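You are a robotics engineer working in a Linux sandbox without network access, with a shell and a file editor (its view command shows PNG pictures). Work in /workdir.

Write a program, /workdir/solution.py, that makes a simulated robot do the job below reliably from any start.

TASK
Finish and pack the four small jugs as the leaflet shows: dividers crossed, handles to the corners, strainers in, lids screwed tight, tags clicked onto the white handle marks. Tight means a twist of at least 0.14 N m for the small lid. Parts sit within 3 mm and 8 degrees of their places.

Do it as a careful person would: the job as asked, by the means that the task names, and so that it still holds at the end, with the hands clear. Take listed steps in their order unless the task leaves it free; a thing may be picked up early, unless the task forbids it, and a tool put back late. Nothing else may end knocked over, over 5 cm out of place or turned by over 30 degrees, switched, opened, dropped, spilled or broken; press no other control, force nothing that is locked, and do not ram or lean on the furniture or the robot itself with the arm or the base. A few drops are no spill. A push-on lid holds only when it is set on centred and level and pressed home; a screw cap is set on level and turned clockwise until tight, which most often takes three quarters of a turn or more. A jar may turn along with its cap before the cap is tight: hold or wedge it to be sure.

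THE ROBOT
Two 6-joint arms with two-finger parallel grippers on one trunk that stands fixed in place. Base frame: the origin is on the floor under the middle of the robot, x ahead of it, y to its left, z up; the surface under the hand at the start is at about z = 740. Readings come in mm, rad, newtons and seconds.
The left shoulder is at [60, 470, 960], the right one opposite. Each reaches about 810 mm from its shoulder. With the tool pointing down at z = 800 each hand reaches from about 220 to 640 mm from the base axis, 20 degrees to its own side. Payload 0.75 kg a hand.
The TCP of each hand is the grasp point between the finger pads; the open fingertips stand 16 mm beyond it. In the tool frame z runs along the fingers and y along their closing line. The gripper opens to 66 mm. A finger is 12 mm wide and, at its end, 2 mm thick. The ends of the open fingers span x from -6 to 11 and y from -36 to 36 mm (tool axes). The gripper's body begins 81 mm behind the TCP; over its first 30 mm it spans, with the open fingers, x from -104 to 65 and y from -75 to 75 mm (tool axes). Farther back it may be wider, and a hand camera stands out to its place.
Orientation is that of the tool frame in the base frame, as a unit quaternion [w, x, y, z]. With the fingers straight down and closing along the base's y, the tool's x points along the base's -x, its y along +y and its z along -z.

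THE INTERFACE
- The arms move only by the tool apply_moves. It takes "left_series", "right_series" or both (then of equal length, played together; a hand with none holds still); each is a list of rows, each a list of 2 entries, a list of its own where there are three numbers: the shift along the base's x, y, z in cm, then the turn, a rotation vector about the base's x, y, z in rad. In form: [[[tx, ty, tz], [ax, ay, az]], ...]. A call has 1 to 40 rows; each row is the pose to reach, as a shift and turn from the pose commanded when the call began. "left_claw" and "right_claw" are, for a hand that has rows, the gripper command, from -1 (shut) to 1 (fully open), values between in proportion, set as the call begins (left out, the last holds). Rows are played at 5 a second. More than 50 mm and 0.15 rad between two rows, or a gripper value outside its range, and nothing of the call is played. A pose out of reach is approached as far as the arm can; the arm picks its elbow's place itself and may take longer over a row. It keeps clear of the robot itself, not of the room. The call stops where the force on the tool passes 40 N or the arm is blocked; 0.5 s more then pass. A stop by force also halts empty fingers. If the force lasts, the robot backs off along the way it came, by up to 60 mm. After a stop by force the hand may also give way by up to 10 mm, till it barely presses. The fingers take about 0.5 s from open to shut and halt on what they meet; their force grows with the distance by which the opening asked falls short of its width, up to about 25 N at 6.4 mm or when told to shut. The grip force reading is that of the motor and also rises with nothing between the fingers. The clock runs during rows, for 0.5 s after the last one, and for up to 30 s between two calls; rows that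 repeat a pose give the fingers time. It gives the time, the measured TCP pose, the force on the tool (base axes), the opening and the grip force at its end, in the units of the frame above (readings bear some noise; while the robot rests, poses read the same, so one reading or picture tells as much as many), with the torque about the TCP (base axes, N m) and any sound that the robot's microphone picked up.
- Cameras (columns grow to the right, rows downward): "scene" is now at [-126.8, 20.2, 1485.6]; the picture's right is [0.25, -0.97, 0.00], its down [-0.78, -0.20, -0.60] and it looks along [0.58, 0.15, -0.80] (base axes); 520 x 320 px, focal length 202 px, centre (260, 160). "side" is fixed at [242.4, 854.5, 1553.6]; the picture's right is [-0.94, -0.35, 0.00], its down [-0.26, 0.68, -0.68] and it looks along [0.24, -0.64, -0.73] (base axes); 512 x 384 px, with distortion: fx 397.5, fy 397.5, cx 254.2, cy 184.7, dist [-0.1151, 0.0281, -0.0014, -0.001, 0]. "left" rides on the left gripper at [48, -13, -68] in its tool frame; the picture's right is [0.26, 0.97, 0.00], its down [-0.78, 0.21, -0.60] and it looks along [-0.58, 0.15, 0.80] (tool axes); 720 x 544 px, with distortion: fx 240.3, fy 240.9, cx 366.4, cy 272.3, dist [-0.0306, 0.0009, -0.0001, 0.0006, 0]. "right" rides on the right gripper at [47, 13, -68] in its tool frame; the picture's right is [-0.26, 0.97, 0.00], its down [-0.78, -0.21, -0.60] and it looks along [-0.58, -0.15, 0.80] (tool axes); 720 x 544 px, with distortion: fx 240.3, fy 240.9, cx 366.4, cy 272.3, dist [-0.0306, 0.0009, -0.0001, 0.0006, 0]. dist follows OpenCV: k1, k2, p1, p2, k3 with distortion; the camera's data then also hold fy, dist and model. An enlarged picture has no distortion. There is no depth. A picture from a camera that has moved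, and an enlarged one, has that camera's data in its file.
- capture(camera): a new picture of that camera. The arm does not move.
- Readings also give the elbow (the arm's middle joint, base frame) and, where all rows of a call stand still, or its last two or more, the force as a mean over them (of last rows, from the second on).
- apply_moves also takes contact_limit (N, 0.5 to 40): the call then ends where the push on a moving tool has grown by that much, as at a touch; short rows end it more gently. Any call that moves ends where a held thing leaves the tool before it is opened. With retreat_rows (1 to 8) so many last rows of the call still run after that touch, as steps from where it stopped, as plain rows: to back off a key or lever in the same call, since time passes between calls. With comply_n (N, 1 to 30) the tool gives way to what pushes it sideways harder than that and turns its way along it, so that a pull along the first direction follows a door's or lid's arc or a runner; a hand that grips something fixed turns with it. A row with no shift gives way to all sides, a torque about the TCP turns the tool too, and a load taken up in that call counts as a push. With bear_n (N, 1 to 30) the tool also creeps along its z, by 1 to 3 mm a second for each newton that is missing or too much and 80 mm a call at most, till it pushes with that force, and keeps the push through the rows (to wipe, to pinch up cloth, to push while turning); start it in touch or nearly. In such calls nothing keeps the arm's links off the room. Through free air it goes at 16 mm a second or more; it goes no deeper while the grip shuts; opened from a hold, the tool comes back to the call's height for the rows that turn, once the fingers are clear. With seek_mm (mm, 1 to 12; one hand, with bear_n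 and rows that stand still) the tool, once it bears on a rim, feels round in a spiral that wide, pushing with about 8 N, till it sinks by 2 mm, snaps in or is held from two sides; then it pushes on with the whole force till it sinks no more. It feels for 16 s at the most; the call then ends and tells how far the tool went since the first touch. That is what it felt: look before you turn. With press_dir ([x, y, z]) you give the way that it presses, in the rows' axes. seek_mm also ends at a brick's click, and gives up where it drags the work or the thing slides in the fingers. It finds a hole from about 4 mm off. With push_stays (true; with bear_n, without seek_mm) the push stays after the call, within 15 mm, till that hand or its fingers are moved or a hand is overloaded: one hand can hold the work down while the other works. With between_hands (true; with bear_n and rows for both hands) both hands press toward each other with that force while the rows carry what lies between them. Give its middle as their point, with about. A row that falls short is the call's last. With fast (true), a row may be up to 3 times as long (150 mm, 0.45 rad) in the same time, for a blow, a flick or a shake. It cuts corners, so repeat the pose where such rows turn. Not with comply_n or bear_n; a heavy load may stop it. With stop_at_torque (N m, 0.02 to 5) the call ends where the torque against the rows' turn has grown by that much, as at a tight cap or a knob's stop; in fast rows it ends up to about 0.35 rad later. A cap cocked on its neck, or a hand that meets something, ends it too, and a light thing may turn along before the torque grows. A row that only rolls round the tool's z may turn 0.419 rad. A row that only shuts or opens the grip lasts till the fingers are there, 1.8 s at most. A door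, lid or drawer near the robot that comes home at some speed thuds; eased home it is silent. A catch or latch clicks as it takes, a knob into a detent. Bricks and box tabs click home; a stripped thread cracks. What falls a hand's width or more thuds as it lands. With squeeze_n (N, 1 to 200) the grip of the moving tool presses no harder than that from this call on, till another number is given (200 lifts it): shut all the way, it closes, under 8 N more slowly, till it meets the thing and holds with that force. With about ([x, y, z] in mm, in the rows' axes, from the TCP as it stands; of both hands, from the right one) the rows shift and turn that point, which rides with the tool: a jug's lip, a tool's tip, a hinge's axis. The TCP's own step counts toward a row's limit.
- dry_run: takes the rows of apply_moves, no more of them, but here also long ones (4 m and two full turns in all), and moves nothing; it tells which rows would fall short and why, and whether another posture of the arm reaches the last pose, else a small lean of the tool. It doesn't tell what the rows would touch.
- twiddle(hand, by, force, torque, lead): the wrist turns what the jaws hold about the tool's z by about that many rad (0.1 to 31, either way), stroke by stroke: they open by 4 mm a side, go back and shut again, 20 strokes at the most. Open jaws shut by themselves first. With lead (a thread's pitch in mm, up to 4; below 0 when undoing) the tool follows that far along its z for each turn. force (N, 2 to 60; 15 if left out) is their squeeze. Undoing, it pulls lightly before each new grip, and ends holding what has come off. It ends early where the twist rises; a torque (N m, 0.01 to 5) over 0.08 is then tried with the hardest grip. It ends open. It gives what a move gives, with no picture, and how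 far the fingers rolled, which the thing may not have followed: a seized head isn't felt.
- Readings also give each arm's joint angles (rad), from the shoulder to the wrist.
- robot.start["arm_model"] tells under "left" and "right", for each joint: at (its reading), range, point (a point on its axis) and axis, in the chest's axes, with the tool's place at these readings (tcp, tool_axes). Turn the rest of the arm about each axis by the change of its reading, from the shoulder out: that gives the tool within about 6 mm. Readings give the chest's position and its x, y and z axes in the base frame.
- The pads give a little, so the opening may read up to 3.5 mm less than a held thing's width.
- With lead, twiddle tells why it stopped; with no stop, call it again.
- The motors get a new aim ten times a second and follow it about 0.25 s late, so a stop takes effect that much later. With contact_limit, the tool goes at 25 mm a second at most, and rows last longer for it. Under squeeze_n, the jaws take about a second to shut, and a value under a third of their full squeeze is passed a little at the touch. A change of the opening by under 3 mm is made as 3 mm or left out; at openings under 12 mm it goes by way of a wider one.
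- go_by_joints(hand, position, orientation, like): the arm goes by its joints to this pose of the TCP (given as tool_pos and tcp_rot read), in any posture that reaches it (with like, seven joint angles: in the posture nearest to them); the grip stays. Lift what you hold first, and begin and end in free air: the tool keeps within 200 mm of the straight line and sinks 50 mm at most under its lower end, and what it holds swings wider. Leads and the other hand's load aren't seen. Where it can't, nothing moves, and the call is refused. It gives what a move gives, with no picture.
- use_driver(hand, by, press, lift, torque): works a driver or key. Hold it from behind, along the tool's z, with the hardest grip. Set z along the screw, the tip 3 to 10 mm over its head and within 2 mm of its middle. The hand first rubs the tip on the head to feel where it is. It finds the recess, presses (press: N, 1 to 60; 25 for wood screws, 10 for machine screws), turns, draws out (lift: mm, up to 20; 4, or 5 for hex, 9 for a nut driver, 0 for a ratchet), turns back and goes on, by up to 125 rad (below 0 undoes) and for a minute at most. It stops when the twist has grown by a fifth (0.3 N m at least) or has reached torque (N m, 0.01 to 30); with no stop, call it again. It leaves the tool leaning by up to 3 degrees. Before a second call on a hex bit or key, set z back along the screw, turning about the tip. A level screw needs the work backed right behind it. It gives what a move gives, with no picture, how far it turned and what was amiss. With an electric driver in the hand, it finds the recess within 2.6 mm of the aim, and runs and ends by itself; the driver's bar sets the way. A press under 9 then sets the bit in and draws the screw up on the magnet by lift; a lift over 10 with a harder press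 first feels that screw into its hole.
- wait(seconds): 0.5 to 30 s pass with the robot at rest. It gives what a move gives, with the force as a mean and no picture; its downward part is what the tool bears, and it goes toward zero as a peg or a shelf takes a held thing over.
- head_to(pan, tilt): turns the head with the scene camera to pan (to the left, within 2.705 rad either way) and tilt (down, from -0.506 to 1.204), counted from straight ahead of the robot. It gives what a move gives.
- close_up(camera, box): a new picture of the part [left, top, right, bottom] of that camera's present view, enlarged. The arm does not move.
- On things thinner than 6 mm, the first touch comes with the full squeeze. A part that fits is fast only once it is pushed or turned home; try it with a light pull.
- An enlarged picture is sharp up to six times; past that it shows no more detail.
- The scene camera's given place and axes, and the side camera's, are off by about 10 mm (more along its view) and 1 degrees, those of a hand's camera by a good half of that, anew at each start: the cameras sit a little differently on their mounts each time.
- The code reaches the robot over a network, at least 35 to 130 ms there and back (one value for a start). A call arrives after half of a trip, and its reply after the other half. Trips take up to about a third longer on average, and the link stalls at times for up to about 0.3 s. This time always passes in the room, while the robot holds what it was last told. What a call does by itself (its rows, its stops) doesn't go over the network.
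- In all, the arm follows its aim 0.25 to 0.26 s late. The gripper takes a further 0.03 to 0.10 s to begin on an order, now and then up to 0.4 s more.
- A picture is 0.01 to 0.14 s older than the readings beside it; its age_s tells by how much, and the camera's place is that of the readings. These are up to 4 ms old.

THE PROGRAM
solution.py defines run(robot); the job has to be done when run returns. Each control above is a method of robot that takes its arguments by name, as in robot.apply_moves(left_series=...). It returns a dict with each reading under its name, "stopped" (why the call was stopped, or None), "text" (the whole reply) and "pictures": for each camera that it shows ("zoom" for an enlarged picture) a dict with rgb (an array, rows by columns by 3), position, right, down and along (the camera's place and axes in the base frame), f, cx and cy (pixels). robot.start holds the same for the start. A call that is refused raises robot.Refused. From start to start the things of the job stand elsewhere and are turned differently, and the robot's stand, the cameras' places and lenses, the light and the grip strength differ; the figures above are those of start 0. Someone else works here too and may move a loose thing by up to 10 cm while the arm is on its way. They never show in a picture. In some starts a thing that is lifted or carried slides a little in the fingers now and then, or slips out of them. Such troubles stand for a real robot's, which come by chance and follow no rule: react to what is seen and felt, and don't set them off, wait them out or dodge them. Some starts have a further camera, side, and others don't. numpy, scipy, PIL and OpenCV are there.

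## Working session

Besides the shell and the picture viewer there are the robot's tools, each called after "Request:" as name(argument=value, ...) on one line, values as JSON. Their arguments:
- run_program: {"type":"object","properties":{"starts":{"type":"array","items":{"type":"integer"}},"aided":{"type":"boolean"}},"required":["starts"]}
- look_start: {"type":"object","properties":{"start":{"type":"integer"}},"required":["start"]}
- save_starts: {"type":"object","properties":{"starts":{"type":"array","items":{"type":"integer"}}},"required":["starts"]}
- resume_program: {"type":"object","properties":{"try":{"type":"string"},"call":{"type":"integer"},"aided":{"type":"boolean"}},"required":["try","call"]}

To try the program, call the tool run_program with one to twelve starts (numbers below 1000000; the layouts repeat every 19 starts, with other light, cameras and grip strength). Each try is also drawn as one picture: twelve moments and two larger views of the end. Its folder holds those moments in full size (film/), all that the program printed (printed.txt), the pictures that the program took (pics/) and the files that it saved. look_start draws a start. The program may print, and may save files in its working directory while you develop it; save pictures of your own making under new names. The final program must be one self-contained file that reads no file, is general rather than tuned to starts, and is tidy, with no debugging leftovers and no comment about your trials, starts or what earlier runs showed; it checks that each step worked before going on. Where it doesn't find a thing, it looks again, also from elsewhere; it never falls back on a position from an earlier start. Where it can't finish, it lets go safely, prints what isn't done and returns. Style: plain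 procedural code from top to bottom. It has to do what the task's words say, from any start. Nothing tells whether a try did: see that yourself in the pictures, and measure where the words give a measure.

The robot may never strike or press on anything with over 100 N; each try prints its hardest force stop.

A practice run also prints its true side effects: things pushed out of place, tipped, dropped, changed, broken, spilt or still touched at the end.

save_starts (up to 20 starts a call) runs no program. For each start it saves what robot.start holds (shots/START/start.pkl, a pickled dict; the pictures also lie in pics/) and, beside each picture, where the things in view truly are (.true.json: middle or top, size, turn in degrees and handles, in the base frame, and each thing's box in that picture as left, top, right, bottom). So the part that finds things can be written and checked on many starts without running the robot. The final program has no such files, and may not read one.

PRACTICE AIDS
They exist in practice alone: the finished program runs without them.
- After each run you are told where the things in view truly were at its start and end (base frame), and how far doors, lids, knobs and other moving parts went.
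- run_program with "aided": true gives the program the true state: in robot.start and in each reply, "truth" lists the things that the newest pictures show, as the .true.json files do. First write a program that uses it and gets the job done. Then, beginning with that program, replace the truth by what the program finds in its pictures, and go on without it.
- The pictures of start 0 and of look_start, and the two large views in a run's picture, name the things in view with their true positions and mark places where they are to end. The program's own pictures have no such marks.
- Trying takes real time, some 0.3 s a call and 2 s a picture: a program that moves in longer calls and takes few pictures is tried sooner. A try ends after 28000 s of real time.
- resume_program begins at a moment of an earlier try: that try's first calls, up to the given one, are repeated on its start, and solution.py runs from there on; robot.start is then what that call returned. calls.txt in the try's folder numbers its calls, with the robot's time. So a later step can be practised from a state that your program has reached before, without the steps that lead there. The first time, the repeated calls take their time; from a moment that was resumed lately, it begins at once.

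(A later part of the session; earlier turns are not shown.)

```bash
cd /workdir; cat src/45_find.py src/50_calibrate.py src/55_space.py src/58_locate.py
```

```text
# ---------------------------------------------------------------- finding things

def top_outline(kind):
    """The level edges at the top of a thing."""
    rows = OUTLINES[kind](1000 * UP)
    rows = rows[(np.abs(rows[:, 2] - TOPS[kind][0]) < 6) & (np.abs(rows[:, 5]) < 0.3)]
    return rows[::len(rows) // 90 + 1]


def edge_maps(view, colours, grid, blur):
    """Over a level grid, how well the picture shows an edge of each pair of colours that faces each of 16 ways."""
    pixels = project(view, grid)
    right, down = slopes_at(view, pixels, blur)
    by_x, by_y = (np.nan_to_num(np.gradient(pixels, axis=axis)).astype(np.float32) for axis in (0, 1))
    both = np.einsum("ijk,ijk->ij", right, right) + np.einsum("ijk,ijk->ij", down, down) + 1e-5
    maps = np.zeros((len(colours), 16, *both.shape), np.float32)
    for way, (x, y, _) in enumerate(radial(np.arange(8) * 22.5).astype(np.float32)):
        along = unit(x * by_y - y * by_x)
        step = right * along[..., 1:] - down * along[..., :1]
        size = np.sqrt(np.einsum("ijk,ijk->ij", step, step))
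        strength = (size ** 2 / both) ** 2 * size / (size + 0.12)
        for k, pair in enumerate(colours.astype(np.float32)):
            first, second = step @ pair[:3] / (size + 1e-4), step @ pair[3:] / (size + 1e-4)
            maps[k, way] = strength * np.clip(5 * np.maximum(first, second) - 0.5, 0, 1)
            maps[k, way + 8] = strength * np.clip(-5 * np.minimum(first, second) - 0.5, 0, 1)
    return maps


def candidates(views, kind, z, low, high, yaws, step=2.0):
    """Poses of a kind with its origin at a height, inside an area, best first with their scores."""
    rows = top_outline(kind)
    border = int(np.linalg.norm(rows[:, :2], axis=1).max() / step) + 2
    xs, ys = (np.arange(a - border * step, b + border * step, step) for a, b in zip(low, high))
    grid = np.stack(np.meshgrid(xs, ys, [z + TOPS[kind][0]], indexing="ij"), -1)[:, :, 0]
    colours, which = np.unique(rows[:, 9:], axis=0, return_inverse=True)
    total, weight = 0.0, np.full(grid.shape[:2], 0.3, np.float32)
    for view in views:
        coarse = grid[::3, ::3].reshape(-1, 3)
        shown = in_sight(view, {"kind": kind}, shift(z=-999), coarse).reshape(grid[::3, ::3].shape[:2])
        shown = cv2.resize(shown.astype(np.float32), None, fx=3, fy=3)[:len(xs), :len(ys)]
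        if shown.mean() > 0.08:
            away = np.linalg.norm(grid - view["pose"][:3, 3], axis=-1)
            trust = shown * np.minimum(1, (view["focus"][0] / away) ** 2).astype(np.float32)
            blur = max(0.8, round(0.4 * step * view["focus"][0] / away[shown > 0].min()))
            total = total + trust * edge_maps(view, colours, grid, blur)
            weight += trust
    if np.ndim(total) == 0:
        return []
    total /= weight
    best = np.zeros((2, len(xs) - 2 * border, len(ys) - 2 * border), np.float32)
    for yaw in yaws:
        placed = moved(turn("z", yaw), rows)
        across = np.cross(placed[:, 3:6], UP)
        across *= np.sign((across * placed[:, 6:9]).sum(1, keepdims=True))
        ways = np.round(np.degrees(np.arctan2(across[:, 1], across[:, 0])) / 22.5).astype(int) % 16
        score = np.zeros_like(best[0])
        for colour, way, (i, j) in zip(which.ravel(), ways, np.round(placed[:, :2] / step).astype(int) + border):
            score += total[colour, way, i:i + score.shape[0], j:j + score.shape[1]]
        best[1][score > best[0]] = yaw
        best[0] = np.maximum(best[0], score)
    found = []
    for _ in range(8):
        i, j = np.unravel_index(best[0].argmax(), best[0].shape)
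        found.append((standing(xs[i + border], ys[j + border], z, best[1, i, j]), best[0, i, j] / len(rows)))
        cv2.circle(best[0], (int(j), int(i)), int(min(border, 40 / step)), 0, -1)
    return found


# ---------------------------------------------------------------- calibration

# Places of the tool (x, y, z, yaw, lean, toward) from which the hand cameras see the table from many sides.
SURVEY = {"left": ((380, 40, 1015, -32, 18, -139), (372, 0, 1000, -26, 25, -98), (420, 200, 1000, 40, 20, 0),
                   (550, 165, 985, 14, 12, -22), (540, 227, 992, -93, 19, 53), (384, 208, 1047, -81, 28, 8),
                   (460, 450, 1000, -22, 24, -90), (524, 495, 1000, -33, 23, -53), (420, 540, 1060, 5, 5, 0)),
          "right": ((331, -132, 944, 41, 6, -22), (411, -73, 941, 79, 11, 13), (506, -135, 922, 8, 29, 121),
                    (521, -153, 905, 72, 17, -38), (510, -284, 1012, 61, 27, 55), (390, -172, 1028, -2, 18, -43))}
REST = {"left": pointing((260, 520, 1080), 0), "right": pointing((250, -440, 1020), 0)}


def adjust_mount(hand, views):
    """Sets a hand camera's mount so that the fingers are where its pictures show them."""
    fingers, arm = {"kind": "fingers", "pose": np.eye(4)}, world[hand]
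    for reach, step in ((18, 1.5), (1.5, 0.5)):
        own = [dict(view, pose=arm["mount"]) for view in views]
        grid = np.arange(-reach, reach + 0.1, step)
        shifts = np.array(list(itertools.product(grid, grid, grid)))
        total = sum(scores(view, fingers, np.eye(4), shifts, 1.6 * step) for view in own)
        arm["mount"] = shift(*-shifts[total.argmax()]) @ arm["mount"]
    nudge, information, found = fit([dict(view, pose=arm["mount"]) for view in views], fingers, (3, 3, 3, 0.5, 0.5, 0.5), 1.5)
    if found < 0.4:
        raise Trouble("the %s camera does not show its fingers" % hand)
    arm["mount"] = inverse(twist(nudge)) @ arm["mount"]
    return information / len(views)


def calibrate():
    """Measures how the joints' readings and the hand cameras' mounts are off."""
    views, known = [], {}
    for hand in HANDS:
        follow(hand, arc(hand, tool(hand), REST[hand]))
    for hand in HANDS:
        for k, place in enumerate(SURVEY[hand]):
            follow(hand, arc(hand, tool(hand), pointing(place[:3], *place[3:])), claw=-0.1 if k % 3 == 1 else 1.0)
            views.append(look(hand))
        follow(hand, arc(hand, tool(hand), REST[hand]), claw=1.0)
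        known[hand] = adjust_mount(hand, [view for view in views if view["camera"] == hand])
    errors, fitting = adjust_arms(views, known)
    if fitting < 200:
        raise Trouble("the hand cameras show too little to measure the arms")
    for hand, error in zip(HANDS, errors):
        world[hand]["zero"] = np.radians(error[:6])
        world[hand]["mount"] = twist(error[6:]) @ world[hand]["mount"]
        trace("mount", hand, between(world[hand]["given mount"], world[hand]["mount"]))  # DBG
    for view in views:
        hand = view["camera"]
        view["tools"][hand] = chain(hand, view["joints"] + world[hand]["zero"])[2]
        view["pose"] = view["tools"][hand] @ world[hand]["mount"]
    return views


# ---------------------------------------------------------------- room to move

DOTS = {kind: dotted(solids, 4) for kind, solids in SOLIDS.items()}
LOAD_DOTS = {kind: dotted(solids, 8) for kind, solids in SOLIDS.items()}
FINGER_DOTS, BODY_DOTS = dotted(FINGER[1], 5), dotted(BODY, 12)
ROOMY = 30.0


def things(*kinds):
    return [thing for thing in world["things"] if thing["kind"] in kinds]


def rests_on(thing, support):
    return thing is not None and (thing is support or rests_on(thing["on"], support))


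def other_hand(hand):
    return HANDS[1 - HANDS.index(hand)]


def hand_dots(hand, pose, opening):
    """Balls (x, y, z, radius) that make up a hand and its forearm."""
    finger = FINGER_DOTS + (0, opening / 2, 0)
    elbow, wrist = chain(hand, joints_for(hand, pose))[0][2:4]
    parts = ((carry(pose, np.r_[finger, finger * (1, -1, 1)]), 0), (carry(pose, BODY_DOTS), 3),
             (np.linspace(elbow, wrist, 12), 40))
    return np.concatenate([np.c_[dots, np.full(len(dots), radius)] for dots, radius in parts])


def obstacles(hand, *skipped):
    """What a hand has to keep clear of: the things that it doesn't hold, and the other hand."""
    dots = [carry(thing["pose"], DOTS[thing["kind"]]) for thing in world["things"]
            if not rests_on(thing, world[hand]["held"]) and not any(thing is one for one in skipped)]
    other = other_hand(hand)
    dots.append(hand_dots(other, tool(other), gap(other))[:, :3])
    return cKDTree(np.concatenate(dots), balanced_tree=False, compact_nodes=False)


def clearance(tree, balls):
    near = tree.query(balls[:, :3], distance_upper_bound=ROOMY + 40)[0]
    return min(ROOMY, (np.minimum(near, balls[:, 2] - TABLE) - balls[:, 3]).min())


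def room(hand, pose, opening, tree):
    """The clearance of a hand at a pose, along with what it holds."""
    balls, held = hand_dots(hand, pose, opening), world[hand]["held"]
    if held:
        dots = carry(pose @ held["grasp"], LOAD_DOTS[held["kind"]])
        balls = np.r_[balls, np.c_[dots, np.zeros(len(dots))]]
    return clearance(tree, balls)


def within_reach(hand, pose, inward=0.0):
    """A pose, drawn toward the shoulder as far as is needed to reach it."""
    back = -radial(bearing(hand, carry(pose, (0, 0, -HAND_LENGTH))))[0]
    for distance in np.arange(inward, inward + 200, 4):
        if leeway(hand, shift(*distance * back) @ pose) > 0:
            break
    return shift(*distance * back) @ pose


def clear_above(hand, pose):
    """A pose, raised till the hand and its load have room there."""
    tree = obstacles(hand)
    for rise in range(0, 240, 15):
        raised = within_reach(hand, shift(z=rise) @ pose)
        if room(hand, raised, gap(hand), tree) >= 20:
            break
    return raised


def route(hand, goal, opening):
    """Tool poses that lead to a goal up, across and down, with 20 mm of room or else as much as there is."""
    start, tree = tool(hand), obstacles(hand)
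    ends = [(pose[:3, 3], room(hand, pose, opening, tree)) for pose in (start, goal)]
    lowest, best, most = min(start[2, 3], goal[2, 3]), None, 3.0
    for inward, rise in itertools.product((0, 100), (0, 30, 60, 100, 140, 180, 220, 260, 300)):
        up, over = (within_reach(hand, shift(z=max(0, lowest + rise - pose[2, 3])) @ pose, inward) for pose in (start, goal))
        poses = line(start, up) + arc(hand, up, over) + [over] + line(over, goal, 20)
        joints = np.degrees([joints_for(hand, pose) for pose in poses])
        if np.abs(np.diff(joints, axis=0)).max() > 40 or min(leeway(hand, pose) for pose in poses) < -3:
            continue
        least = 20.0
        for pose in poses[::-1]:
            free = room(hand, pose, opening, tree)
            if free < min(at_end - 2 + 0.25 * np.linalg.norm(pose[:3, 3] - place) for place, at_end in ends):
                least = min(least, free)
            if least <= most:
                break
        if least > most:
            best, most = poses, least + 1
        if most > 20:
            break
    if best is None:
        raise Trouble("the %s hand finds no free way" % hand)
    trace("route", hand, len(best), float(most), [float(free) for _, free in ends])  # DBG
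    return best


def travel(hand, goal, opening=None):
    """Takes the tool to a pose round whatever is in the way, setting the fingers' opening as it goes."""
    if opening is None:
        follow(hand, route(hand, goal, gap(hand)))
    else:
        follow(hand, route(hand, goal, max(opening, gap(hand))), claw=opening / 33 - 1)


def rest(hand):
    if np.linalg.norm(between(tool(hand), REST[hand])[:3]) > 30:
        travel(hand, REST[hand])


# ---------------------------------------------------------------- keeping track of the things

ROUND = np.arange(0, 360, 10)
# For each kind: how many there are, the turns that are searched, and the least score of a find.
STOCK = {"carton": (1, np.arange(-45, 45, 1), 0.3), "divider": (1, np.arange(-180, 0, 1), 0.3),
         "cross divider": (1, np.arange(-180, 0, 1), 0.3), "jug": (4, ROUND, 0.28), "lid": (4, ROUND, 0.25),
         "strainer": (4, (0,), 0.4), "rail": (1, np.arange(-110, -70, 1), 0.3), "tag": (4, (-90,), 0.22)}
WORKTOP = np.array([(260, -400), (780, 740)])
LOOKOUTS = {"left": ((420, 560, 1060, 20, 5, 20), (560, 560, 1060, 0, 12, 0), (480, 330, 1080, -30, 10, -30),
                     (380, 120, 1020, -50, 15, -50)),
            "right": ((380, -280, 960, 10, 0, 0), (400, -60, 960, 50, 8, 50), (560, -240, 980, 20, 12, 20),
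                      (560, -110, 980, 40, 20, 40))}


def relocate(thing, pose):
    """Gives a thing a new pose; what rests on it goes along."""
    change = pose @ inverse(thing["pose"])
    for other in world["things"]:
        if rests_on(other, thing):
            other["pose"] = twist(untwist(change @ other["pose"]))


def unclaimed(found, kind, but=None):
    """Those of the candidates that are good enough, and not where another thing of the sort is known to be."""
    sort = ("divider", "cross divider") if "divider" in kind else (kind,)
    taken = [thing["pose"][:2, 3] for thing in things(*sort) if thing is not but]
    return [pose for pose, score in found
            if score > STOCK[kind][2] and all(np.linalg.norm(pose[:2, 3] - place) > 25 for place in taken)]


def refine(views, thing):
    """Fits a standing thing to the views that show it best."""
    def shown(view):
        return len(drawn(view, thing, thing["pose"])) / np.linalg.norm(view["pose"][:3, 3] - thing["pose"][:3, 3])

    views = sorted(views, key=shown)[-5:]
    pose = nudged(thing["pose"], fit(views, thing, (3, 3, 3, 0.1, 0.1, 3), 4)[0])
    thing["pose"] = standing(*pose[:3, 3], yaw_of(pose))


def take_stock(views):
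    """Finds all things of the job; where some are missing, it looks again from elsewhere."""
    for attempt in range(3):
        for kind, (count, yaws, _) in STOCK.items():
            area = WORKTOP
            if kind == "tag":
                area = [rail["pose"][:2, 3] + ((-20, -140), (20, 140)) for rail in things("rail")]
                area = area[0] if area else None
            if len(things(kind)) < count and area is not None:
                found = candidates(views, kind, TABLE + TOPS[kind][1], *area, yaws)
                trace("found", kind, *["(%d %d %d: %.2f)" % (p[0, 3], p[1, 3], yaw_of(p), s) for p, s in found[:count + 2]])  # DBG
                for pose in unclaimed(found, kind)[:count - len(things(kind))]:
                    thing = {"kind": kind, "pose": pose, "on": None}
                    world["things"].append(thing)
                    refine(views, thing)
        missing = [kind for kind in STOCK if len(things(kind)) < STOCK[kind][0]]
        if not missing:
            return
        views = []
        for hand in HANDS:
            for place in LOOKOUTS[hand]:
                lookout = within_reach(hand, pointing(place[:3], *place[3:]), 50 * attempt)
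                follow(hand, arc(hand, tool(hand), lookout))
                views.append(look(hand))
            follow(hand, arc(hand, tool(hand), REST[hand]))
    raise Trouble("not found: " + ", ".join(missing))


def bounds(thing, pose, margin):
    dots = LOAD_DOTS[thing["kind"]]
    return carry(pose, list(itertools.product(*zip(dots.min(0) - margin, dots.max(0) + margin))))


def holder(thing):
    return next((hand for hand in HANDS if world[hand]["held"] is thing), None)


def put(view, thing, pose):
    """Notes where a view shows a thing."""
    hand = holder(thing)
    if hand:
        thing["grasp"] = inverse(view["tools"][hand]) @ pose
    relocate(thing, pose)


def match(view, thing, reach, yaws):
    """Moves a thing to where a view shows it, if that is within reach (mm) of where it was thought to be."""
    before, held = pose_in(view, thing), holder(thing)
    pose, best = before, 0.0
    searches = [(1.0, 0, ()), (0.92, reach, yaws)] + [(0.84, 2, ROUND)] * (thing["kind"] in ("jug", "lid") and not held)
    for enough, area, turns in searches:
        if best > enough:
            break
        put(view, thing, pose if turns is ROUND else before)
        if area:
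            put(view, thing, nudged(thing["pose"], search([view], thing, area, turns, 1.5 if area > 4 else 1.0)[0]))
        nudge, _, found = fit([view], thing, (2, 2, 2, 3, 3, 3) if held else (3, 3, 0.8, 0.15, 0.15, 3), 2.5)
        if found > max(best + 0.03, 0.45):
            pose, best = nudged(thing["pose"], nudge), found
    trace("match", thing["kind"], pose[:3, 3], float(yaw_of(pose)), float(tilt_of(pose)), "by", between(before, pose), "found", float(best), float(found))  # DBG
    put(view, thing, pose if held else standing(*pose[:3, 3], yaw_of(pose)))
    return best > 0


def spot(hand, thing, reach=8.0):
    """Takes a close look at a standing thing; tells whether it is near where it was thought to be."""
    yaws = {"jug": range(-16, 17, 4), "lid": range(-12, 13, 6), "strainer": (0,), "tag": (0,)}
    view = look(hand, bounds(thing, thing["pose"], reach))
    return match(view, thing, reach, yaws.get(thing["kind"], (-1.5, -0.7, 0, 0.7, 1.5)))


def find_again(hand, thing):
    """Searches for a thing that has been moved, first from here and then from other places."""
    kind, place = thing["kind"], thing["pose"][:3, 3].copy()
    z = TABLE + TOPS[kind][1]
    for k in range(6):
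        if k:
            heading = bearing(hand, place) + (0, 0, 40, -40, 0, 60)[k]
            above = (place[0], place[1], max(z + TOPS[kind][0] + 130 + 15 * k, 960))
            travel(hand, clear_above(hand, pointing(above, heading, 10, heading)))
        view = look(hand)
        found = candidates([view], kind, z, place[:2] - 130 - 25 * k, place[:2] + 130 + 25 * k, STOCK[kind][1])
        trace("found", kind, *["(%d %d %d: %.2f)" % (p[0, 3], p[1, 3], yaw_of(p), s) for p, s in found[:5]])  # DBG
        before = thing["pose"]
        for pose in unclaimed(found, kind, thing)[:2]:
            relocate(thing, pose)
            if match(view, thing, 4, (0,)):
                return
            relocate(thing, before)
    raise Trouble("a %s is not to be found" % kind)


def in_place(hand, thing, within=3.0):
    """Looks for a thing; tells whether it was within so many mm of where it was thought to be."""
    before = thing["pose"]
    if not spot(hand, thing):
        if holder(thing):
            raise Trouble("the %s is not in the hand" % thing["kind"])
        if thing["on"] is None:
            find_again(hand, thing)
        elif in_place(hand, thing["on"]) and not spot(hand, thing, 16):
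            raise Trouble("a %s is not where it was put" % thing["kind"])
    change = between(before, thing["pose"])
    return np.linalg.norm(change[:2]) < within and abs(change[5]) < 2.5 * within


def check_hold(hand):
    """Measures how the held thing sits in the fingers."""
    thing = world[hand]["held"]
    view = look(hand, bounds(thing, tool(hand) @ thing["grasp"], 5))
    for _ in range(2):
        pose = pose_in(view, thing)
        nudge, _, found = fit([view], thing, (2, 2, 2, 3, 3, 3), 3.5)
        put(view, thing, nudged(pose, nudge))
    trace("hold", thing["kind"], "pose", thing["pose"][:3, 3], float(yaw_of(thing["pose"])), "tilt", float(tilt_of(thing["pose"])), "found", float(found))  # DBG
    return found > 0.4
```

```bash
cd /workdir; cat src/60_grasp.py src/65_relay.py src/68_carton.py src/70_dividers.py
```

```text
# ---------------------------------------------------------------- choosing grasps

# For each kind, its width between the fingers and the opening with which they come.
WIDTHS = {"carton": (4, 24), "divider": (3, 22), "cross divider": (3, 22), "jug": (59, 66), "lid": (59, 66),
          "strainer": (42.4, 56), "tag": (21.3, 35)}
HOVER = 55.0
STIFFNESS = 1.1                 # N for each mm that a command lies below what the tool bears on


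def pinch(point, yaw, lean, depth, x):
    """The tool's pose that has a point between the pads, so far behind the tips and at the tool's x."""
    return pointing(point, yaw, lean, yaw) @ shift(-x, 0, depth - TIP)


def grasps(kind):
    """The tool's poses for holding a kind, in its frame, each with a cost."""
    leans = (0, 8, -8, 16, -16, 24, 32)
    if "divider" in kind:
        flap = 1 if kind == "divider" else -1
        spots = [((x * end, 0, CARD_HEIGHT - 8), 0, x / 30) for x in (28, 50, 75, 98) for end in (1, -1)]
        spots += [((end * (CARD_LENGTH - CARD_HALF), end * flap * 17, CARD_HEIGHT - 8), 90, 4) for end in (1, -1)]
        depth = 12
    elif kind == "carton":
        middle, leans, depth = (INNER + OUTER) / 2, (0, 12, -12), 12
        spots = [((-middle, y, WALL_TOP - 8), 90, 0) for y in range(-90, 91, 30)]
        spots += [((x, middle, WALL_TOP - 8), 0, 0) for x in range(-90, 91, 30)]
    elif kind == "jug":
        spots, depth = [((0, 0, RIM - 10), yaw, abs(yaw) / 20) for yaw in (0, 15, -15, 30, -30)], 12
    elif kind == "lid":
        spots, depth = [((0, 0, CAP_LOW + 7.5), yaw, abs(yaw) / 40) for yaw in (0, 25, -25, 50, -50)], 3.5
    elif kind == "strainer":
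        spots, depth = [((0, 0, STRAINER_TOP - 1), yaw, 0) for yaw in range(0, 180, 30)], 5
    else:
        spots, depth = [((0, 0, -5), 0, 0)], 4
    return [(pinch(point, yaw + flip, lean, depth, 0 if kind == "lid" and not lean else PAD), cost + abs(lean) / 10)
            for point, yaw, cost in spots for flip in (0, 180) for lean in leans]


def reach_cost(hand, pose, rise):
    """How awkward a pose is for the arm, also when raised; infinite where it is out of reach."""
    spare = min(leeway(hand, pose), leeway(hand, shift(z=rise) @ pose))
    return np.inf if spare < 0 else max(0, 16 - spare) / 6


def room_cost(hand, pose, opening, tree):
    free = min(clearance(tree, hand_dots(hand, shift(z=z) @ pose, opening)) for z in (0, 25))
    return np.inf if free < 3.5 else max(0, 14 - free) / 3


def best_grasp(hand, thing, start, goals, rise, extra=lambda grasp: 0):
    """The cheapest way for a hand to take a thing from a pose to one of the goals: cost, grasp and goal.

    rise: from how high above it the goal is approached; extra: a grasp's further cost.
    The cost is infinite where there is no way.
    """
    width, opening = WIDTHS[thing["kind"]]
    tree = obstacles(hand, thing, *[lid for lid in things("lid") if lid["on"] is thing])
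    options, best = [], (np.inf, None, None)
    for grasp, cost in grasps(thing["kind"]):
        cost += reach_cost(hand, start @ grasp, 35) + extra(grasp)
        if cost < np.inf:
            ends = sorted((reach_cost(hand, goal @ grasp, rise), k) for k, goal in enumerate(goals))
            options.append((cost, grasp, ends))
    for cost, grasp, ends in sorted(options, key=lambda option: option[0] + option[2][0][0]):
        if cost + ends[0][0] >= best[0]:
            break
        cost += room_cost(hand, start @ grasp, opening, tree)
        for end, k in ends:
            if cost + end < best[0]:
                total = cost + end + room_cost(hand, goals[k] @ grasp, min(opening, width + 8), tree)
                best = min(best, (total, grasp, goals[k]), key=lambda option: option[0])
    return best


# ---------------------------------------------------------------- picking up and setting down

def above(hand, pose, height):
    return within_reach(hand, shift(z=height) @ pose)


def force(hand):
    return np.array(world["reply"][hand + "_ft_force"])


def bear(hand, pose, newtons):
    """Aims the tool at a pose, and makes it press straight down there with about so many newtons."""
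    world[hand]["way"] = np.zeros(6)
    return drive(hand, [shift(z=-newtons / STIFFNESS) @ command(hand, joints_for(hand, pose), np.zeros(6))] * 2)


def held_up(hand):
    """Whether the tool stays where it is under a light push downward."""
    start, joints = tool(hand)[2, 3], joints_now(hand)
    for _ in range(3):
        if force(hand)[2] > 8:
            break
        play(hand, [shift(z=-3) @ world[hand]["aim"]] * 2)
        if start - tool(hand)[2, 3] > 1.5:
            learn(hand, joints_now(hand) - joints)
            return False
    return True


def lower(hand, pose, point=(0, 0, 0), step=10.0, beyond=0.0):
    """Goes down to a pose, or so many mm beyond, in corrected steps; gives the height that is left.

    Where it is held up, the arm eases off and stays.
    """
    arm = world[hand]
    for _ in range(30):
        height, bands = tool(hand)[2, 3] - pose[2, 3], (arm["bias"].copy(), arm["way"].copy())
        if height + beyond < 1.5:
            break
        down = min(step, height + beyond, max(4.0, height - 1) if beyond else step)
        down = height + beyond if height + beyond - down < 3 else down
        servo(hand, shift(z=height - down) @ pose, point)
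        if height - (tool(hand)[2, 3] - pose[2, 3]) < 0.3 * down and down > 3 and held_up(hand):
            height = tool(hand)[2, 3] - pose[2, 3]
            arm["bias"], arm["way"] = bands
            drive(hand, [command(hand, joints_now(hand), arm["way"])])
            return height
        if down < 3:
            break
    return tool(hand)[2, 3] - pose[2, 3]


def fits_grip(hand, thing):
    """Whether the fingers' opening is that of a hold on the thing."""
    return gap(hand) > 0.7 and abs(gap(hand) - WIDTHS[thing["kind"]][0] + 1.5) < 3.5


def shut_on(hand, thing, grasp):
    """Shuts the fingers; tells whether they hold the thing."""
    grip(hand, 0)
    if not fits_grip(hand, thing):
        return False
    if holder(thing):
        world[holder(thing)]["held"] = None
    world[hand]["held"] = thing
    held = inverse(tool(hand)) @ thing["pose"]
    thing["grasp"] = shift(y=-carry(held @ grasp, (PAD, 0, TIP))[1]) @ held
    return True


def close_on(hand, thing, grasp):
    """Brings the fingers round a thing and shuts them; False if it was elsewhere or is not held."""
    opening = WIDTHS[thing["kind"]][1]
    sunk = TOPS[thing["kind"]][0] - carry(grasp, (PAD, 0, TIP))[2]
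    travel(hand, above(hand, thing["pose"] @ grasp, sunk + HOVER), opening)
    if not in_place(hand, thing, 9):
        return False
    go(hand, above(hand, thing["pose"] @ grasp, sunk + 20), 15)
    if not in_place(hand, thing, 4):
        return False
    for _ in range(3):
        servo(hand, shift(z=sunk + 10) @ thing["pose"] @ grasp)
        settle(hand, shift(z=sunk + 7) @ thing["pose"] @ grasp, 1.3)
        left = lower(hand, thing["pose"] @ grasp)
        trace("AT", thing["kind"], between(thing["pose"] @ grasp, tool(hand)))  # DBG
        if left > -(3 if thing["kind"] in ("lid", "tag") else 6):
            break
        go(hand, above(hand, thing["pose"] @ grasp, sunk + 25), 8)
    if left < 4 and shut_on(hand, thing, grasp):
        return True
    grip(hand, opening)
    go(hand, above(hand, tool(hand), sunk + HOVER), 15)
    return False


def let_go(hand, opening, rise):
    """Opens the fingers and draws them straight up."""
    thing, world[hand]["held"] = world[hand]["held"], None
    if thing:
        relocate(thing, standing(*thing["pose"][:3, 3], yaw_of(thing["pose"])))
    if grip(hand, opening) < opening - 3:
        go(hand, shift(z=6) @ tool(hand))
        grip(hand, opening)
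    go(hand, above(hand, tool(hand), rise), 8)


def holding(hand, pose):
    """The tool's pose that has the held thing at a pose."""
    return pose @ inverse(world[hand]["held"]["grasp"])


def pick(hand, thing, plan):
    """Takes a thing up with the grasp that the plan gives, and gives the plan's goal."""
    for _ in range(6):
        cost, grasp, goal = plan()
        if cost == np.inf:
            break
        trace("PICK", hand, thing["kind"], float(cost), grasp[:3, 3], "lean", float(tilt_of(grasp)), "yaw", float(yaw_of(grasp)))  # DBG
        if close_on(hand, thing, grasp):
            return goal
    raise Trouble("the %s hand could not take a %s" % (hand, thing["kind"]))


# ---------------------------------------------------------------- bringing small parts to the left hand

HANDY = 6.0                     # the highest cost of a grasp that the left hand takes without help


def stages(thing):
    """Free places that both arms reach."""
    if thing["kind"] == "tag":
        rail = things("rail")[0]["pose"]
        poses = [rail @ standing(x, 0, CLIP, yaw) for x in (-88, -81) for yaw in (0, 180)]
    else:
        poses = [standing(x, y, thing["pose"][2, 3], 0) for x in range(305, 420, 20) for y in range(-60, 41, 20)]
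    others = cKDTree(np.concatenate([carry(other["pose"], DOTS[other["kind"]]) for other in world["things"]
                                     if other is not thing and other["kind"] != "rail"]))
    free = [pose for pose in poses if others.query(carry(pose, LOAD_DOTS[thing["kind"]]))[0].min() > 14]
    return sorted(free, key=lambda pose: pose[0, 3] + 2 * abs(pose[1, 3] + 25))[:12]


def hover(hand, pose_of, support=None):
    """Carries the held thing to a pose that hangs on its hold and on its support, and looks at both there."""
    for _ in range(4):
        travel(hand, within_reach(hand, holding(hand, pose_of())))
        if not check_hold(hand):
            raise Trouble("the %s is not in the hand" % world[hand]["held"]["kind"])
        if support is None or in_place(hand, support):
            return


def set_down(hand, pose):
    """Sets the held thing down at a pose: a tag on the rail, anything else on the table."""
    thing = world[hand]["held"]
    if thing["kind"] == "tag":
        rail = things("rail")[0]
        hang(hand, thing, rail, inverse(rail["pose"]) @ pose)
    else:
        hover(hand, lambda: shift(z=35) @ pose)
        foot = thing["grasp"][:3, 3]
        settle(hand, holding(hand, shift(z=28) @ pose), 3.0, foot)
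        lower(hand, holding(hand, pose), foot)
    relocate(thing, shift(z=pose[2, 3] - thing["pose"][2, 3]) @ thing["pose"])
    let_go(hand, WIDTHS[thing["kind"]][1], 50)


def relay_plan(thing, stage):
    yaws = (0,) if thing["kind"] == "tag" else range(0, 360, 45)
    return best_grasp("right", thing, thing["pose"], [stage @ turn("z", yaw) for yaw in yaws], 35)


def bring_near(thing, stage):
    """The right hand sets a thing down where the left one can take it."""
    stage = pick("right", thing, lambda: relay_plan(thing, stage))
    go("right", above("right", tool("right"), 35), 10)
    set_down("right", stage)
    in_place("right", thing)
    rest("right")


def fetch(kind, goals, rise, extra=lambda grasp: 0):
    """The left hand takes the handiest loose thing of a kind for one of the goals; gives the thing and that goal."""
    def plan(thing, start):
        return best_grasp("left", thing, start, goals(), rise, extra)

    thing = world["left"]["held"]
    if thing:
        return thing, min(goals(), key=lambda goal: reach_cost("left", holding("left", goal), rise))
    loose = sorted((one for one in things(kind) if one["on"] is None), key=lambda one: -one["pose"][1, 3])
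    cost, thing = min(((plan(one, one["pose"])[0], one) for one in loose), key=lambda option: option[0])
    trace("PLAN", kind, thing["pose"][:3, 3], float(cost))  # DBG
    if cost > HANDY:
        relays = [(plan(one, stage)[0] + 0.3 * k, one, stage) for k, one in enumerate(loose) for stage in stages(one)]
        for relayed, one, stage in sorted(relays, key=lambda option: option[0]):
            if relayed + 2 >= cost:
                break
            rest("left")
            if relay_plan(one, stage)[0] < np.inf:
                thing = one
                bring_near(thing, stage)
                break
    goal = pick("left", thing, lambda: plan(thing, thing["pose"]))
    go("left", above("left", tool("left"), 35), 10)
    return thing, goal


# ---------------------------------------------------------------- the carton

# The cells in the order of filling, farthest from the left arm first, as places in the carton.
CELLS = [standing(CELL * x, CELL * y, FLOOR, np.degrees(np.arctan2(-y, -x))) for x, y in ((1, -1), (1, 1), (-1, -1), (-1, 1))]
FARTHEST = 562.0                # from the left shoulder to a jug whose lid the upright tool reaches


def overreach(pose):
    """By how much a cell of the carton at this pose is too far away."""
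    return max(np.linalg.norm((pose @ cell)[:2, 3] - world["left"]["shoulder"][:2]) for cell in CELLS) - FARTHEST


def pulls(carton):
    """Short, free shifts of the carton toward the left arm, the best first."""
    others = cKDTree(np.concatenate([carry(thing["pose"], DOTS[thing["kind"]]) for thing in world["things"]
                                     if not rests_on(thing, carton)]))
    walls = carry(carton["pose"], LOAD_DOTS["carton"])

    def cost(way):
        over, length = overreach(shift(*way) @ carton["pose"]), np.linalg.norm(way)
        return length + 5 * max(0, over + 10) + 100 * (over > 0) + 60 * (length > 45)

    ways = sorted((length * way for length in range(14, 170, 6) for way in radial(range(90, 200, 10))), key=cost)
    return [way for way in ways[:120] if min(others.query(walls + share * way)[0].min() for share in (0.5, 1)) > 14]


def draw_carton_near():
    """Slides the carton toward the left arm by its wall, if a cell is out of that arm's reach."""
    carton = things("carton")[0]

    def plan():
        for way in pulls(carton)[:12:3]:
            def off_centre(grasp):
                return abs(np.cross(unit(way), (carton["pose"] @ grasp)[:3, 3] - carton["pose"][:3, 3])[2]) / 15

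            best = best_grasp("left", carton, carton["pose"], [shift(*way) @ carton["pose"]], 50, off_centre)
            if best[0] < np.inf:
                return best
        return np.inf, None, None

    for _ in range(2):
        if overreach(carton["pose"]) < 0 or plan()[0] == np.inf:
            return
        goal, height = pick("left", carton, plan), carton["pose"][2, 3]
        go("left", holding("left", goal), 6)
        relocate(carton, shift(z=height - carton["pose"][2, 3]) @ carton["pose"])
        let_go("left", 20, 90)
        in_place("left", carton)
        trace("PULLED", between(goal, carton["pose"]), float(overreach(carton["pose"])))  # DBG


# ---------------------------------------------------------------- dividers

def divider_places(divider):
    first = -90 if divider["kind"] == "divider" else 0
    return [things("carton")[0]["pose"] @ standing(0, 0, FLOOR, first + flip) for flip in (0, 180)]


def fetch_divider(divider):
    """The right hand takes a divider by one end and passes it to the left one, which holds it near its middle."""
    meetings = [standing(340, 30, 885, yaw) for yaw in (90, -90)]

    def by_near_end(grasp):
        pads = carry(grasp, (PAD, 0, 4))
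        return 0 if abs(pads[0]) > 90 and carry(divider["pose"], pads)[1] < divider["pose"][1, 3] else np.inf

    pick("right", divider, lambda: best_grasp("right", divider, divider["pose"], meetings, 0, by_near_end))
    go("right", above("right", tool("right"), 30), 10)
    check_hold("right")
    travel("right", holding("right", min(meetings, key=lambda pose: holding("right", pose)[1, 3])))
    check_hold("right")
    place = pick("left", divider, lambda: best_grasp("left", divider, divider["pose"], divider_places(divider), 110))
    let_go("right", 24, 45)
    rest("right")
    return place


def insert_divider(divider, place):
    """One lower corner goes in first and is set against its wall; then the other one follows."""
    carton = things("carton")[0]
    local = inverse(carton["pose"]) @ place

    def posed(along, height, tilt):
        corner = shift(CARD_LENGTH)
        return holding("left", carton["pose"] @ local @ shift(along, 0, height) @ corner @ turn("y", tilt) @ inverse(corner))

    rim = WALL_TOP - FLOOR
    for _ in range(4):
        travel("left", posed(-5, rim + 25, 4))
        check_hold("left")
        if in_place("left", carton):
            break
    foot = carry(divider["grasp"], (0, 0, 0))
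    settle("left", posed(-5, rim + 10, 4), 1.2, foot)
    lower("left", posed(-5, rim - 8, 4), foot)
    settle("left", posed(1.5, rim - 10, 4), 1.0, foot, 3)
    look("left")  # DBG
    servo("left", posed(1.5, rim - 12, 2), foot)
    servo("left", posed(1.5, rim - 14, 0), foot)
    look("left")  # DBG
    left = lower("left", posed(0, 0, 0), foot, 14, 6)
    trace("LEFT", float(left))  # DBG
    let_go("left", 16, 70)
    divider["on"] = carton
    spot("left", carton)
    spot("left", divider)
    trace("RESULT", between(carton["pose"] @ local, divider["pose"]))  # DBG
```

```bash
cd /workdir; cat src/72_jugs.py src/74_strainers.py src/76_lids.py src/78_tags.py; echo ------; cat dev/e15.py dev/common.py dev/dbg.py mk.py
```

```text
# ---------------------------------------------------------------- jugs

def place_of(jug):
    return things("carton")[0]["pose"] @ jug["cell"]


def stand_jug(jug):
    """Lets the held jug down on its place from just above it."""
    carton, foot = things("carton")[0], jug["grasp"][:3, 3]
    servo("left", holding("left", place_of(jug) @ shift(1, 0, 10)), foot)
    settle("left", holding("left", place_of(jug) @ shift(z=5)), 0.8, foot, 10, 3.5)
    trace("LEFT", between(place_of(jug), jug["pose"]))  # DBG
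    relocate(jug, shift(z=place_of(jug)[2, 3] - jug["pose"][2, 3]) @ jug["pose"])
    jug["on"] = carton
    let_go("left", 66, 85)


def view_jug(jug):
    """Finds a packed jug and the carton from above, with the camera on the side of the handle if it can."""
    if np.linalg.norm((tool("left") - jug["pose"])[:2, 3]) > 70 or tool("left")[2, 3] < jug["pose"][2, 3] + RIM + 50:
        travel("left", above("left", jug["pose"] @ jug_plan(jug)[1], 85), 66)
    in_place("left", things("carton")[0])
    in_place("left", jug)


def jug_plan(jug):
    return best_grasp("left", jug, jug["pose"], [place_of(jug)], WALL_TOP + 8 if jug["on"] is None else 12)


def centre_jug(jug):
    """Measures how a jug stands in its cell, and sets it right where it is off."""
    for attempt in range(5):
        view_jug(jug)
        off = inverse(place_of(jug)) @ jug["pose"]
        miss = max(np.hypot(*off[:2, 3]), np.linalg.norm(carry(off, (-20, 0, 0))[:2] + (20, 0)), abs(yaw_of(off)) / 2.7)
        trace("JUG", off[:2, 3], float(yaw_of(off)), "miss", float(miss))  # DBG
        if miss < 1.7 + 0.25 * attempt:
            return
        pick("left", jug, lambda: jug_plan(jug))
        go("left", above("left", tool("left"), 12), 4)
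        check_hold("left")
        stand_jug(jug)
    raise Trouble("a jug does not stay on its place")


def pack_jug(cell):
    carton, rim = things("carton")[0], WALL_TOP - FLOOR
    jug = world["left"]["held"]
    if jug is None:
        loose = [jug for jug in things("jug") if jug["on"] is None]
        for jug in loose:
            jug["cell"] = cell
        jug = min(loose, key=lambda jug: jug_plan(jug)[0])
        pick("left", jug, lambda: jug_plan(jug))
        go("left", above("left", tool("left"), 30), 8)
        check_hold("left")
    hover("left", lambda: place_of(jug) @ shift(3.5, 0, rim + 22), carton)
    foot = jug["grasp"][:3, 3]
    settle("left", holding("left", place_of(jug) @ shift(3.5, 0, rim + 8)), 2.0, foot)
    if lower("left", holding("left", place_of(jug) @ shift(3.5, 0, 20)), foot, 16) > 12:
        raise Trouble("a jug does not go down into its cell")
    check_hold("left")
    spot("left", carton)
    stand_jug(jug)


# ---------------------------------------------------------------- strainers

def put_strainer(jug):
    """The strainer's body is led into the neck; its flange is let go just over the rim."""
    strainer, goal = fetch("strainer", lambda: [jug["pose"] @ standing(0, 0, SEAT + 33, yaw) for yaw in range(0, 360, 30)], 35)
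    yaw = yaw_of(inverse(jug["pose"]) @ goal)

    def posed(z):
        return jug["pose"] @ standing(0, 0, z, yaw)

    hover("left", lambda: posed(RIM + 14), jug)
    foot = strainer["grasp"][:3, 3]
    release = RIM + 4 - carry(inverse(strainer["grasp"]), finger_section(0))[:, 2].min()
    settle("left", holding("left", posed(NECK + 10)), 1.0, foot, level=7)
    look("left", bounds(strainer, strainer["pose"], 10))  # DBG
    left = lower("left", holding("left", posed(release)), foot)
    trace("LEFT", float(left), between(posed(release), strainer["pose"]))  # DBG
    look("left", bounds(strainer, strainer["pose"], 10))  # DBG
    let_go("left", 52, 45)
    strainer["pose"], strainer["on"] = posed(SEAT), jug
    spot("left", jug)
    spot("left", strainer)
    trace("RESULT", between(posed(SEAT), strainer["pose"]))  # DBG


# ---------------------------------------------------------------- lids

THREAD_START, THREAD_TURN = 163.0, 360.0    # the lid's height as its thread takes, and the turn from there
SNUG, TIGHT = 0.17, 0.34                    # N m as read; the wrist's friction adds up to 0.05


def wrist(hand):
    return np.degrees(read_joints(hand)[5])


def roll(degrees, step, **options):
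    """Turns the left tool clockwise about its own axis; gives the angle by which it went."""
    aim, count, before = world["left"]["aim"], int(np.ceil(degrees / step)), wrist("left")
    stopped = play("left", [aim @ turn("z", degrees * k / count) for k in range(1, count + 1)], **options)
    return wrist("left") - before, stopped


def twist_felt():
    return world["reply"]["left_moment"][2]


def set_lid_on(jug):
    """Sets a lid level into a jug's mouth, turned so that its lever will end over the handle."""
    def posed(z):
        return jug["pose"] @ standing(0, 0, z, THREAD_TURN)

    def upright_and_wound_back(grasp):
        wound = np.degrees(joints_for("left", posed(THREAD_START) @ grasp)[5])
        return np.inf if tilt_of(grasp) > 1 else max(0, wound) / 60

    lid, _ = fetch("lid", lambda: [posed(THREAD_START + 8)], 12, upright_and_wound_back)
    for _ in range(4):
        hover("left", lambda: posed(RIM + 18), jug)
        foot = lid["grasp"][:3, 3]
        settle("left", holding("left", posed(RIM + 7)), 0.8, foot)
        left = lower("left", holding("left", posed(THREAD_START)), foot, 6, 5)
        trace("LEFT", float(left), between(posed(THREAD_START), lid["pose"]))  # DBG
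        if left < 4:
            lid["on"], lid["turned"] = jug, 0.0
            return
        go("left", above("left", tool("left"), 12), 5)
    raise Trouble("a lid does not go into its jug")


def release_lid(lid):
    """Lets go of a lid that sits in its jug."""
    jug = lid["on"]
    lid["pose"] = standing(*carry(jug["pose"], (0, 0, THREAD_START - min(lid["turned"], THREAD_TURN) / 120)), yaw_of(lid["pose"]))
    pose, world["left"]["held"] = lid["pose"], None
    let_go("left", 66, 58)
    lid["pose"] = pose


def regrip(lid):
    """Takes a lid that sits in its jug anew, upright and with the wrist wound back."""
    def plan():
        upright = [grasp for grasp, _ in grasps("lid") if tilt_of(grasp) < 1]
        return 0, min(upright, key=lambda grasp: wrapped(np.degrees(joints_for("left", lid["pose"] @ grasp)[5]) - 15)), None

    if holder(lid):
        release_lid(lid)
    pick("left", lid, plan)


def tighten(lid):
    """Screws a lid down till it stops. The hand presses on it, so that the jug stands firm on its place."""
    axis, lead = place_of(lid["on"])[:2, 3], np.zeros(2)

    def press(newtons):
        now = tool("left")
        lead[:] = np.clip(lead + 0.5 * (axis - now[:2, 3]), -6, 6)
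        bear("left", pointing((*(axis + lead), now[2, 3]), yaw_of(now) + 180), newtons)

    fresh = holder(lid) and np.hypot(*lid["grasp"][:2, 3]) < 2 and tilt_of(lid["grasp"]) < 2
    firm, stop_at, snug_at = False, -np.inf, np.inf
    for _ in range(90):
        ahead = THREAD_TURN - lid["turned"]
        if not fresh or wrist("left") > 160 or (ahead < 200 and wrist("left") + ahead > 140 and not firm):
            regrip(lid)
            fresh, firm, lead[:] = True, False, 0
        if ahead > 30 and twist_felt() < SNUG:
            press(10)
            went, _ = roll(min(60, ahead - 25, 166 - wrist("left")), 8, stop_at_torque=0.2)
            firm = False
        else:
            if not firm:
                press(15)
            went, _ = roll(4 if twist_felt() < SNUG else 2, 2)
            firm = True
        lid["turned"] += went
        trace("TURN", float(lid["turned"]), "twist", float(twist_felt()), "Fz", float(force("left")[2]), lid["pose"][:3, 3])  # DBG
        snug_at = min(snug_at, lid["turned"]) if twist_felt() > SNUG else np.inf
        if twist_felt() > TIGHT or (lid["turned"] > snug_at + 35 and twist_felt() > SNUG + 0.04):
            if lid["turned"] > THREAD_TURN - 8 or lid["turned"] < stop_at + 10:
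                return
            stop_at, fresh = lid["turned"], False
    raise Trouble("a lid does not get tight")


def screw_lid(jug):
    if not any(lid["on"] is jug for lid in things("lid")):
        set_lid_on(jug)
    lid = next(lid for lid in things("lid") if lid["on"] is jug)
    tighten(lid)
    release_lid(lid)
    in_place("left", lid)
    seen = lid["pose"]
    in_place("left", jug)
    lid["pose"] = standing(*carry(jug["pose"], (0, 0, THREAD_START - 3)), yaw_of(seen))
    trace("RESULT", between(jug["pose"], seen), "jug", between(place_of(jug), jug["pose"]))  # DBG


# ---------------------------------------------------------------- tags

def hang(hand, tag, support, local):
    """Hangs the held tag astride its support; the disc goes down beside it first. Gives the height that is left."""
    def posed(height, aside=0.0):
        return support["pose"] @ local @ shift(0, -aside, height)

    hover(hand, lambda: posed(78, 9), support)
    lower(hand, holding(hand, posed(28, 7)), step=18)
    check_hold(hand)
    spot(hand, support)
    legs = carry(tag["grasp"], (0, 0, -16))
    for lean_on in (1.2, 2.2, 3.2):
        servo(hand, holding(hand, posed(22, 1)), legs)
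        settle(hand, holding(hand, posed(18, -lean_on)), 0.9, legs, 4)
        look(hand, bounds(tag, tag["pose"], 10))  # DBG
        left = lower(hand, holding(hand, posed(0, -0.6 * lean_on)), legs, 6, 4)
        trace("LEFT", float(left), between(posed(0), tag["pose"]))  # DBG
        look(hand, bounds(tag, tag["pose"], 10))  # DBG
        if left < 9:
            return left
        go(hand, holding(hand, posed(30, 3)), 8)
        check_hold(hand)
        spot(hand, support)
    raise Trouble("a tag does not go on the %s" % support["kind"])


TAG_PLACE = shift(MARK[0], 0, MARK[2] + CLIP)
------
def run(robot):
    begin(robot); h='left'; name_cells()
    jug=packed()[2]
    def show(t,see=True):
        out=t,force(h),between(jug['pose']@TAG_PLACE,tag['pose']).round(1),'gap',gap(h),said()
        if see: look(h,bounds(tag,tag['pose'],10)); out+=(tr('small jug',jug['pose'][:3,3]),tr('clip tag',tag['pose'][:3,3]))
        print(*out)
    tag,_=fetch('tag',lambda:[jug['pose']@TAG_PLACE@shift(z=12)],20)
    checkpoint('tagheld')
    print('left',hang(h,tag,jug,TAG_PLACE)); show('hung')
    checkpoint('hung')
    P=tool(h)
    for n in (5,10,15,20,25,30):
        bear(h,P,n); s=said(); show(n)
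        if 'click' in str(s): break
    let_go(h,35,50); show('end')
def packed():
    c=things('carton')[0]
    return [min(things('jug'),key=lambda j:np.linalg.norm((j['pose']-c['pose']@cell)[:3,3])) for cell in CELLS]
def tr(name,near):
    if 'truth' not in _log: return None
    T=[t for t in _log['truth'] if t['name']==name] if isinstance(_log['truth'],list) else [t for t in _log['truth']['things'] if t['name']==name]
    if not T: return None
    t=min(T,key=lambda t:np.linalg.norm(np.array(t['centre'][:2])-near[:2])); return [t[k] for k in t if k not in ('name','box','size')]
def said():
    return [l for l in world['reply']['text'].split('\n') if not l.startswith(("t:", "left", "right", "chest", "head"))] or ''
def name_cells():
    for j,cell in zip(packed(),CELLS): j['cell']=cell


import pickle as _pickle, time as _time
_log = {"n": 0, "f": None, "t0": _time.time()}
def _fmt(a):
    if isinstance(a, np.ndarray): return np.array2string(a, precision=2, suppress_small=True, max_line_width=250).replace("\n", "")
    if isinstance(a, float): return "%.2f" % a
    return str(a)
def trace(*a):
    if _log.get("off"):
        if _log["off"] == "print": print(*map(_fmt, a))
        return
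    if _log["f"] is None: _log["f"] = open("log.txt", "w")
    r = world["reply"]
    if a[0] == "play":
        h = a[1]; _log["calls"] = _log.get("calls", 0) + 1
        extra = [l for l in r["text"].split("\n") if not l.startswith(("t:", "left", "right", "chest", "head"))]
        a = a + ("at", tool(h)[:3, 3], "lag", between(world[h]["aim"], read_pose(h)), "F", r[h + "_ft_force"], "M", r[h + "_moment"], "gap", gap(h), r[h + "_gripper_force"], extra or "")
    _log["f"].write("%.1f " % r.get("t", -1) + " ".join(map(_fmt, a)) + "\n"); _log["f"].flush()
def keep(view):
    if _log.get("off"): return
    _log["n"] += 1; view["n"] = _log["n"]
    st = {k: world[k] for k in world if k not in ("robot", "reply", "cov")}
    _pickle.dump({"view": dict(view, rgb=cv2.imencode(".png", view["rgb"])[1]), "world": st, "reply": {k: v for k, v in world["reply"].items() if k not in ("pictures", "arm_model")}}, open("v%03d.pkl" % _log["n"], "wb"))
    trace("view", _log["n"], view["camera"])
import faulthandler as _fh
_LIMIT = 2700
def _watch():
    if _log.get("off"): return
    if _time.time() - _log["t0"] > _LIMIT: raise SystemExit("watchdog: total time")
    _fh.dump_traceback_later(240, exit=True)
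class _Counted:
    """counts calls, keeps truth"""
    def __init__(s, robot): s._r = robot; s.start = robot.start; s.Refused = robot.Refused
    def __getattr__(s, name):
        f = getattr(s._r, name)
        def call(**kw):
            _watch(); r = f(**kw); _log["call"] = _log.get("call", 0) + 1
            if r.get("truth"): _log["truth"] = r["truth"]
            _log["last"] = r
            return r
        return call
def checkpoint(name):
    if _log.get("off"): return
    st = {k: world[k] for k in world if k not in ("robot", "reply", "cov")}
    _pickle.dump({"world": st, "call": _log.get("call", 0), "n": _log["n"], "reply": {k: v for k, v in world["reply"].items() if k not in ("pictures", "arm_model")}}, open("cp_%s.pkl" % name, "wb"))
    trace("checkpoint", name, "call", _log.get("call", 0))
def begin(robot):
    """dev entry: set up afresh or from an embedded checkpoint"""
    _watch(); robot = _Counted(robot)
    if _RESUME is None:
        set_up(robot); return None
    import base64
    d = _pickle.loads(base64.b64decode(_RESUME)); world.clear(); world.update(d["world"]); world.update(robot=robot, reply=d["reply"])
    _log["call"] = d["call"]; _log["n"] = d["n"]
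    return d
_RESUME = None
#!/usr/bin/env python
"""mk.py main.py [checkpoint.pkl] : dev build;  mk.py final : final build"""
import sys,glob,base64,pickle,re
src=''.join(open(f).read() for f in sorted(glob.glob('src/*.py')))
if sys.argv[1]=='final':
    out=''.join(l for l in src.splitlines(True) if not l.rstrip().endswith('# DBG'))
else:
    out=src+open('dev/dbg.py').read()+open('dev/common.py').read()
    if len(sys.argv)>2:
        b=open(sys.argv[2],'rb').read(); out+='_RESUME=%r\n'%base64.b64encode(b).decode(); print('resume at call',pickle.loads(b)['call'])
    out+=open(sys.argv[1]).read()
compile(out,'solution.py','exec'); open('solution.py','w').write(out); print(len(out.splitlines()),'lines')
```

```bash
cd /workdir; python mk.py dev/e15.py runs/028_start0/cp_str.pkl; cat lt.sh lg2.sh sv.py
```

```text
resume at call 464
2006 lines
#!/bin/bash
./lg2.sh $1 "${2:-.}" 'fit|search|servo|route|play|view|match|hold|found' ${3:-130} | awk '/TURN/{printf "%d:%s/%d ", $3,$5,$7; next}{print}'
#!/bin/bash
sed -n "/${2:-.}/,${5:-\$}p" runs/$1/log.txt | grep -v -E "^[0-9.]+ (${3:-fit|search|servo|route}) " | sed 's/  */ /g; s/\[ /[/g; s/ \]/]/g; s/np.float64//g' | sed -E 's/ lag \[[^]]*\]//; s/play left //; s/\{\} at //' | cut -c1-${4:-230}
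# sv.py run n n n ... : views with outlines -> /tmp/m.png
exec(open('/workdir/dev/off.py').read()); exec(open('/workdir/dev/shape.py').read())
_log['off']=True
run=sys.argv[1]; ims=[]; sc=float(os.environ.get('SC',.6)); raw=os.environ.get('RAW')
for n in sys.argv[2:]:
    v=loadv('runs/'+run,int(n)); im=v['rgb'].copy() if raw else show(v); cv2.putText(im,n,(5,25),0,.8,(255,255,0),2); ims.append(im)
tile(ims,int(os.environ.get('C',3)),sc=sc)
```

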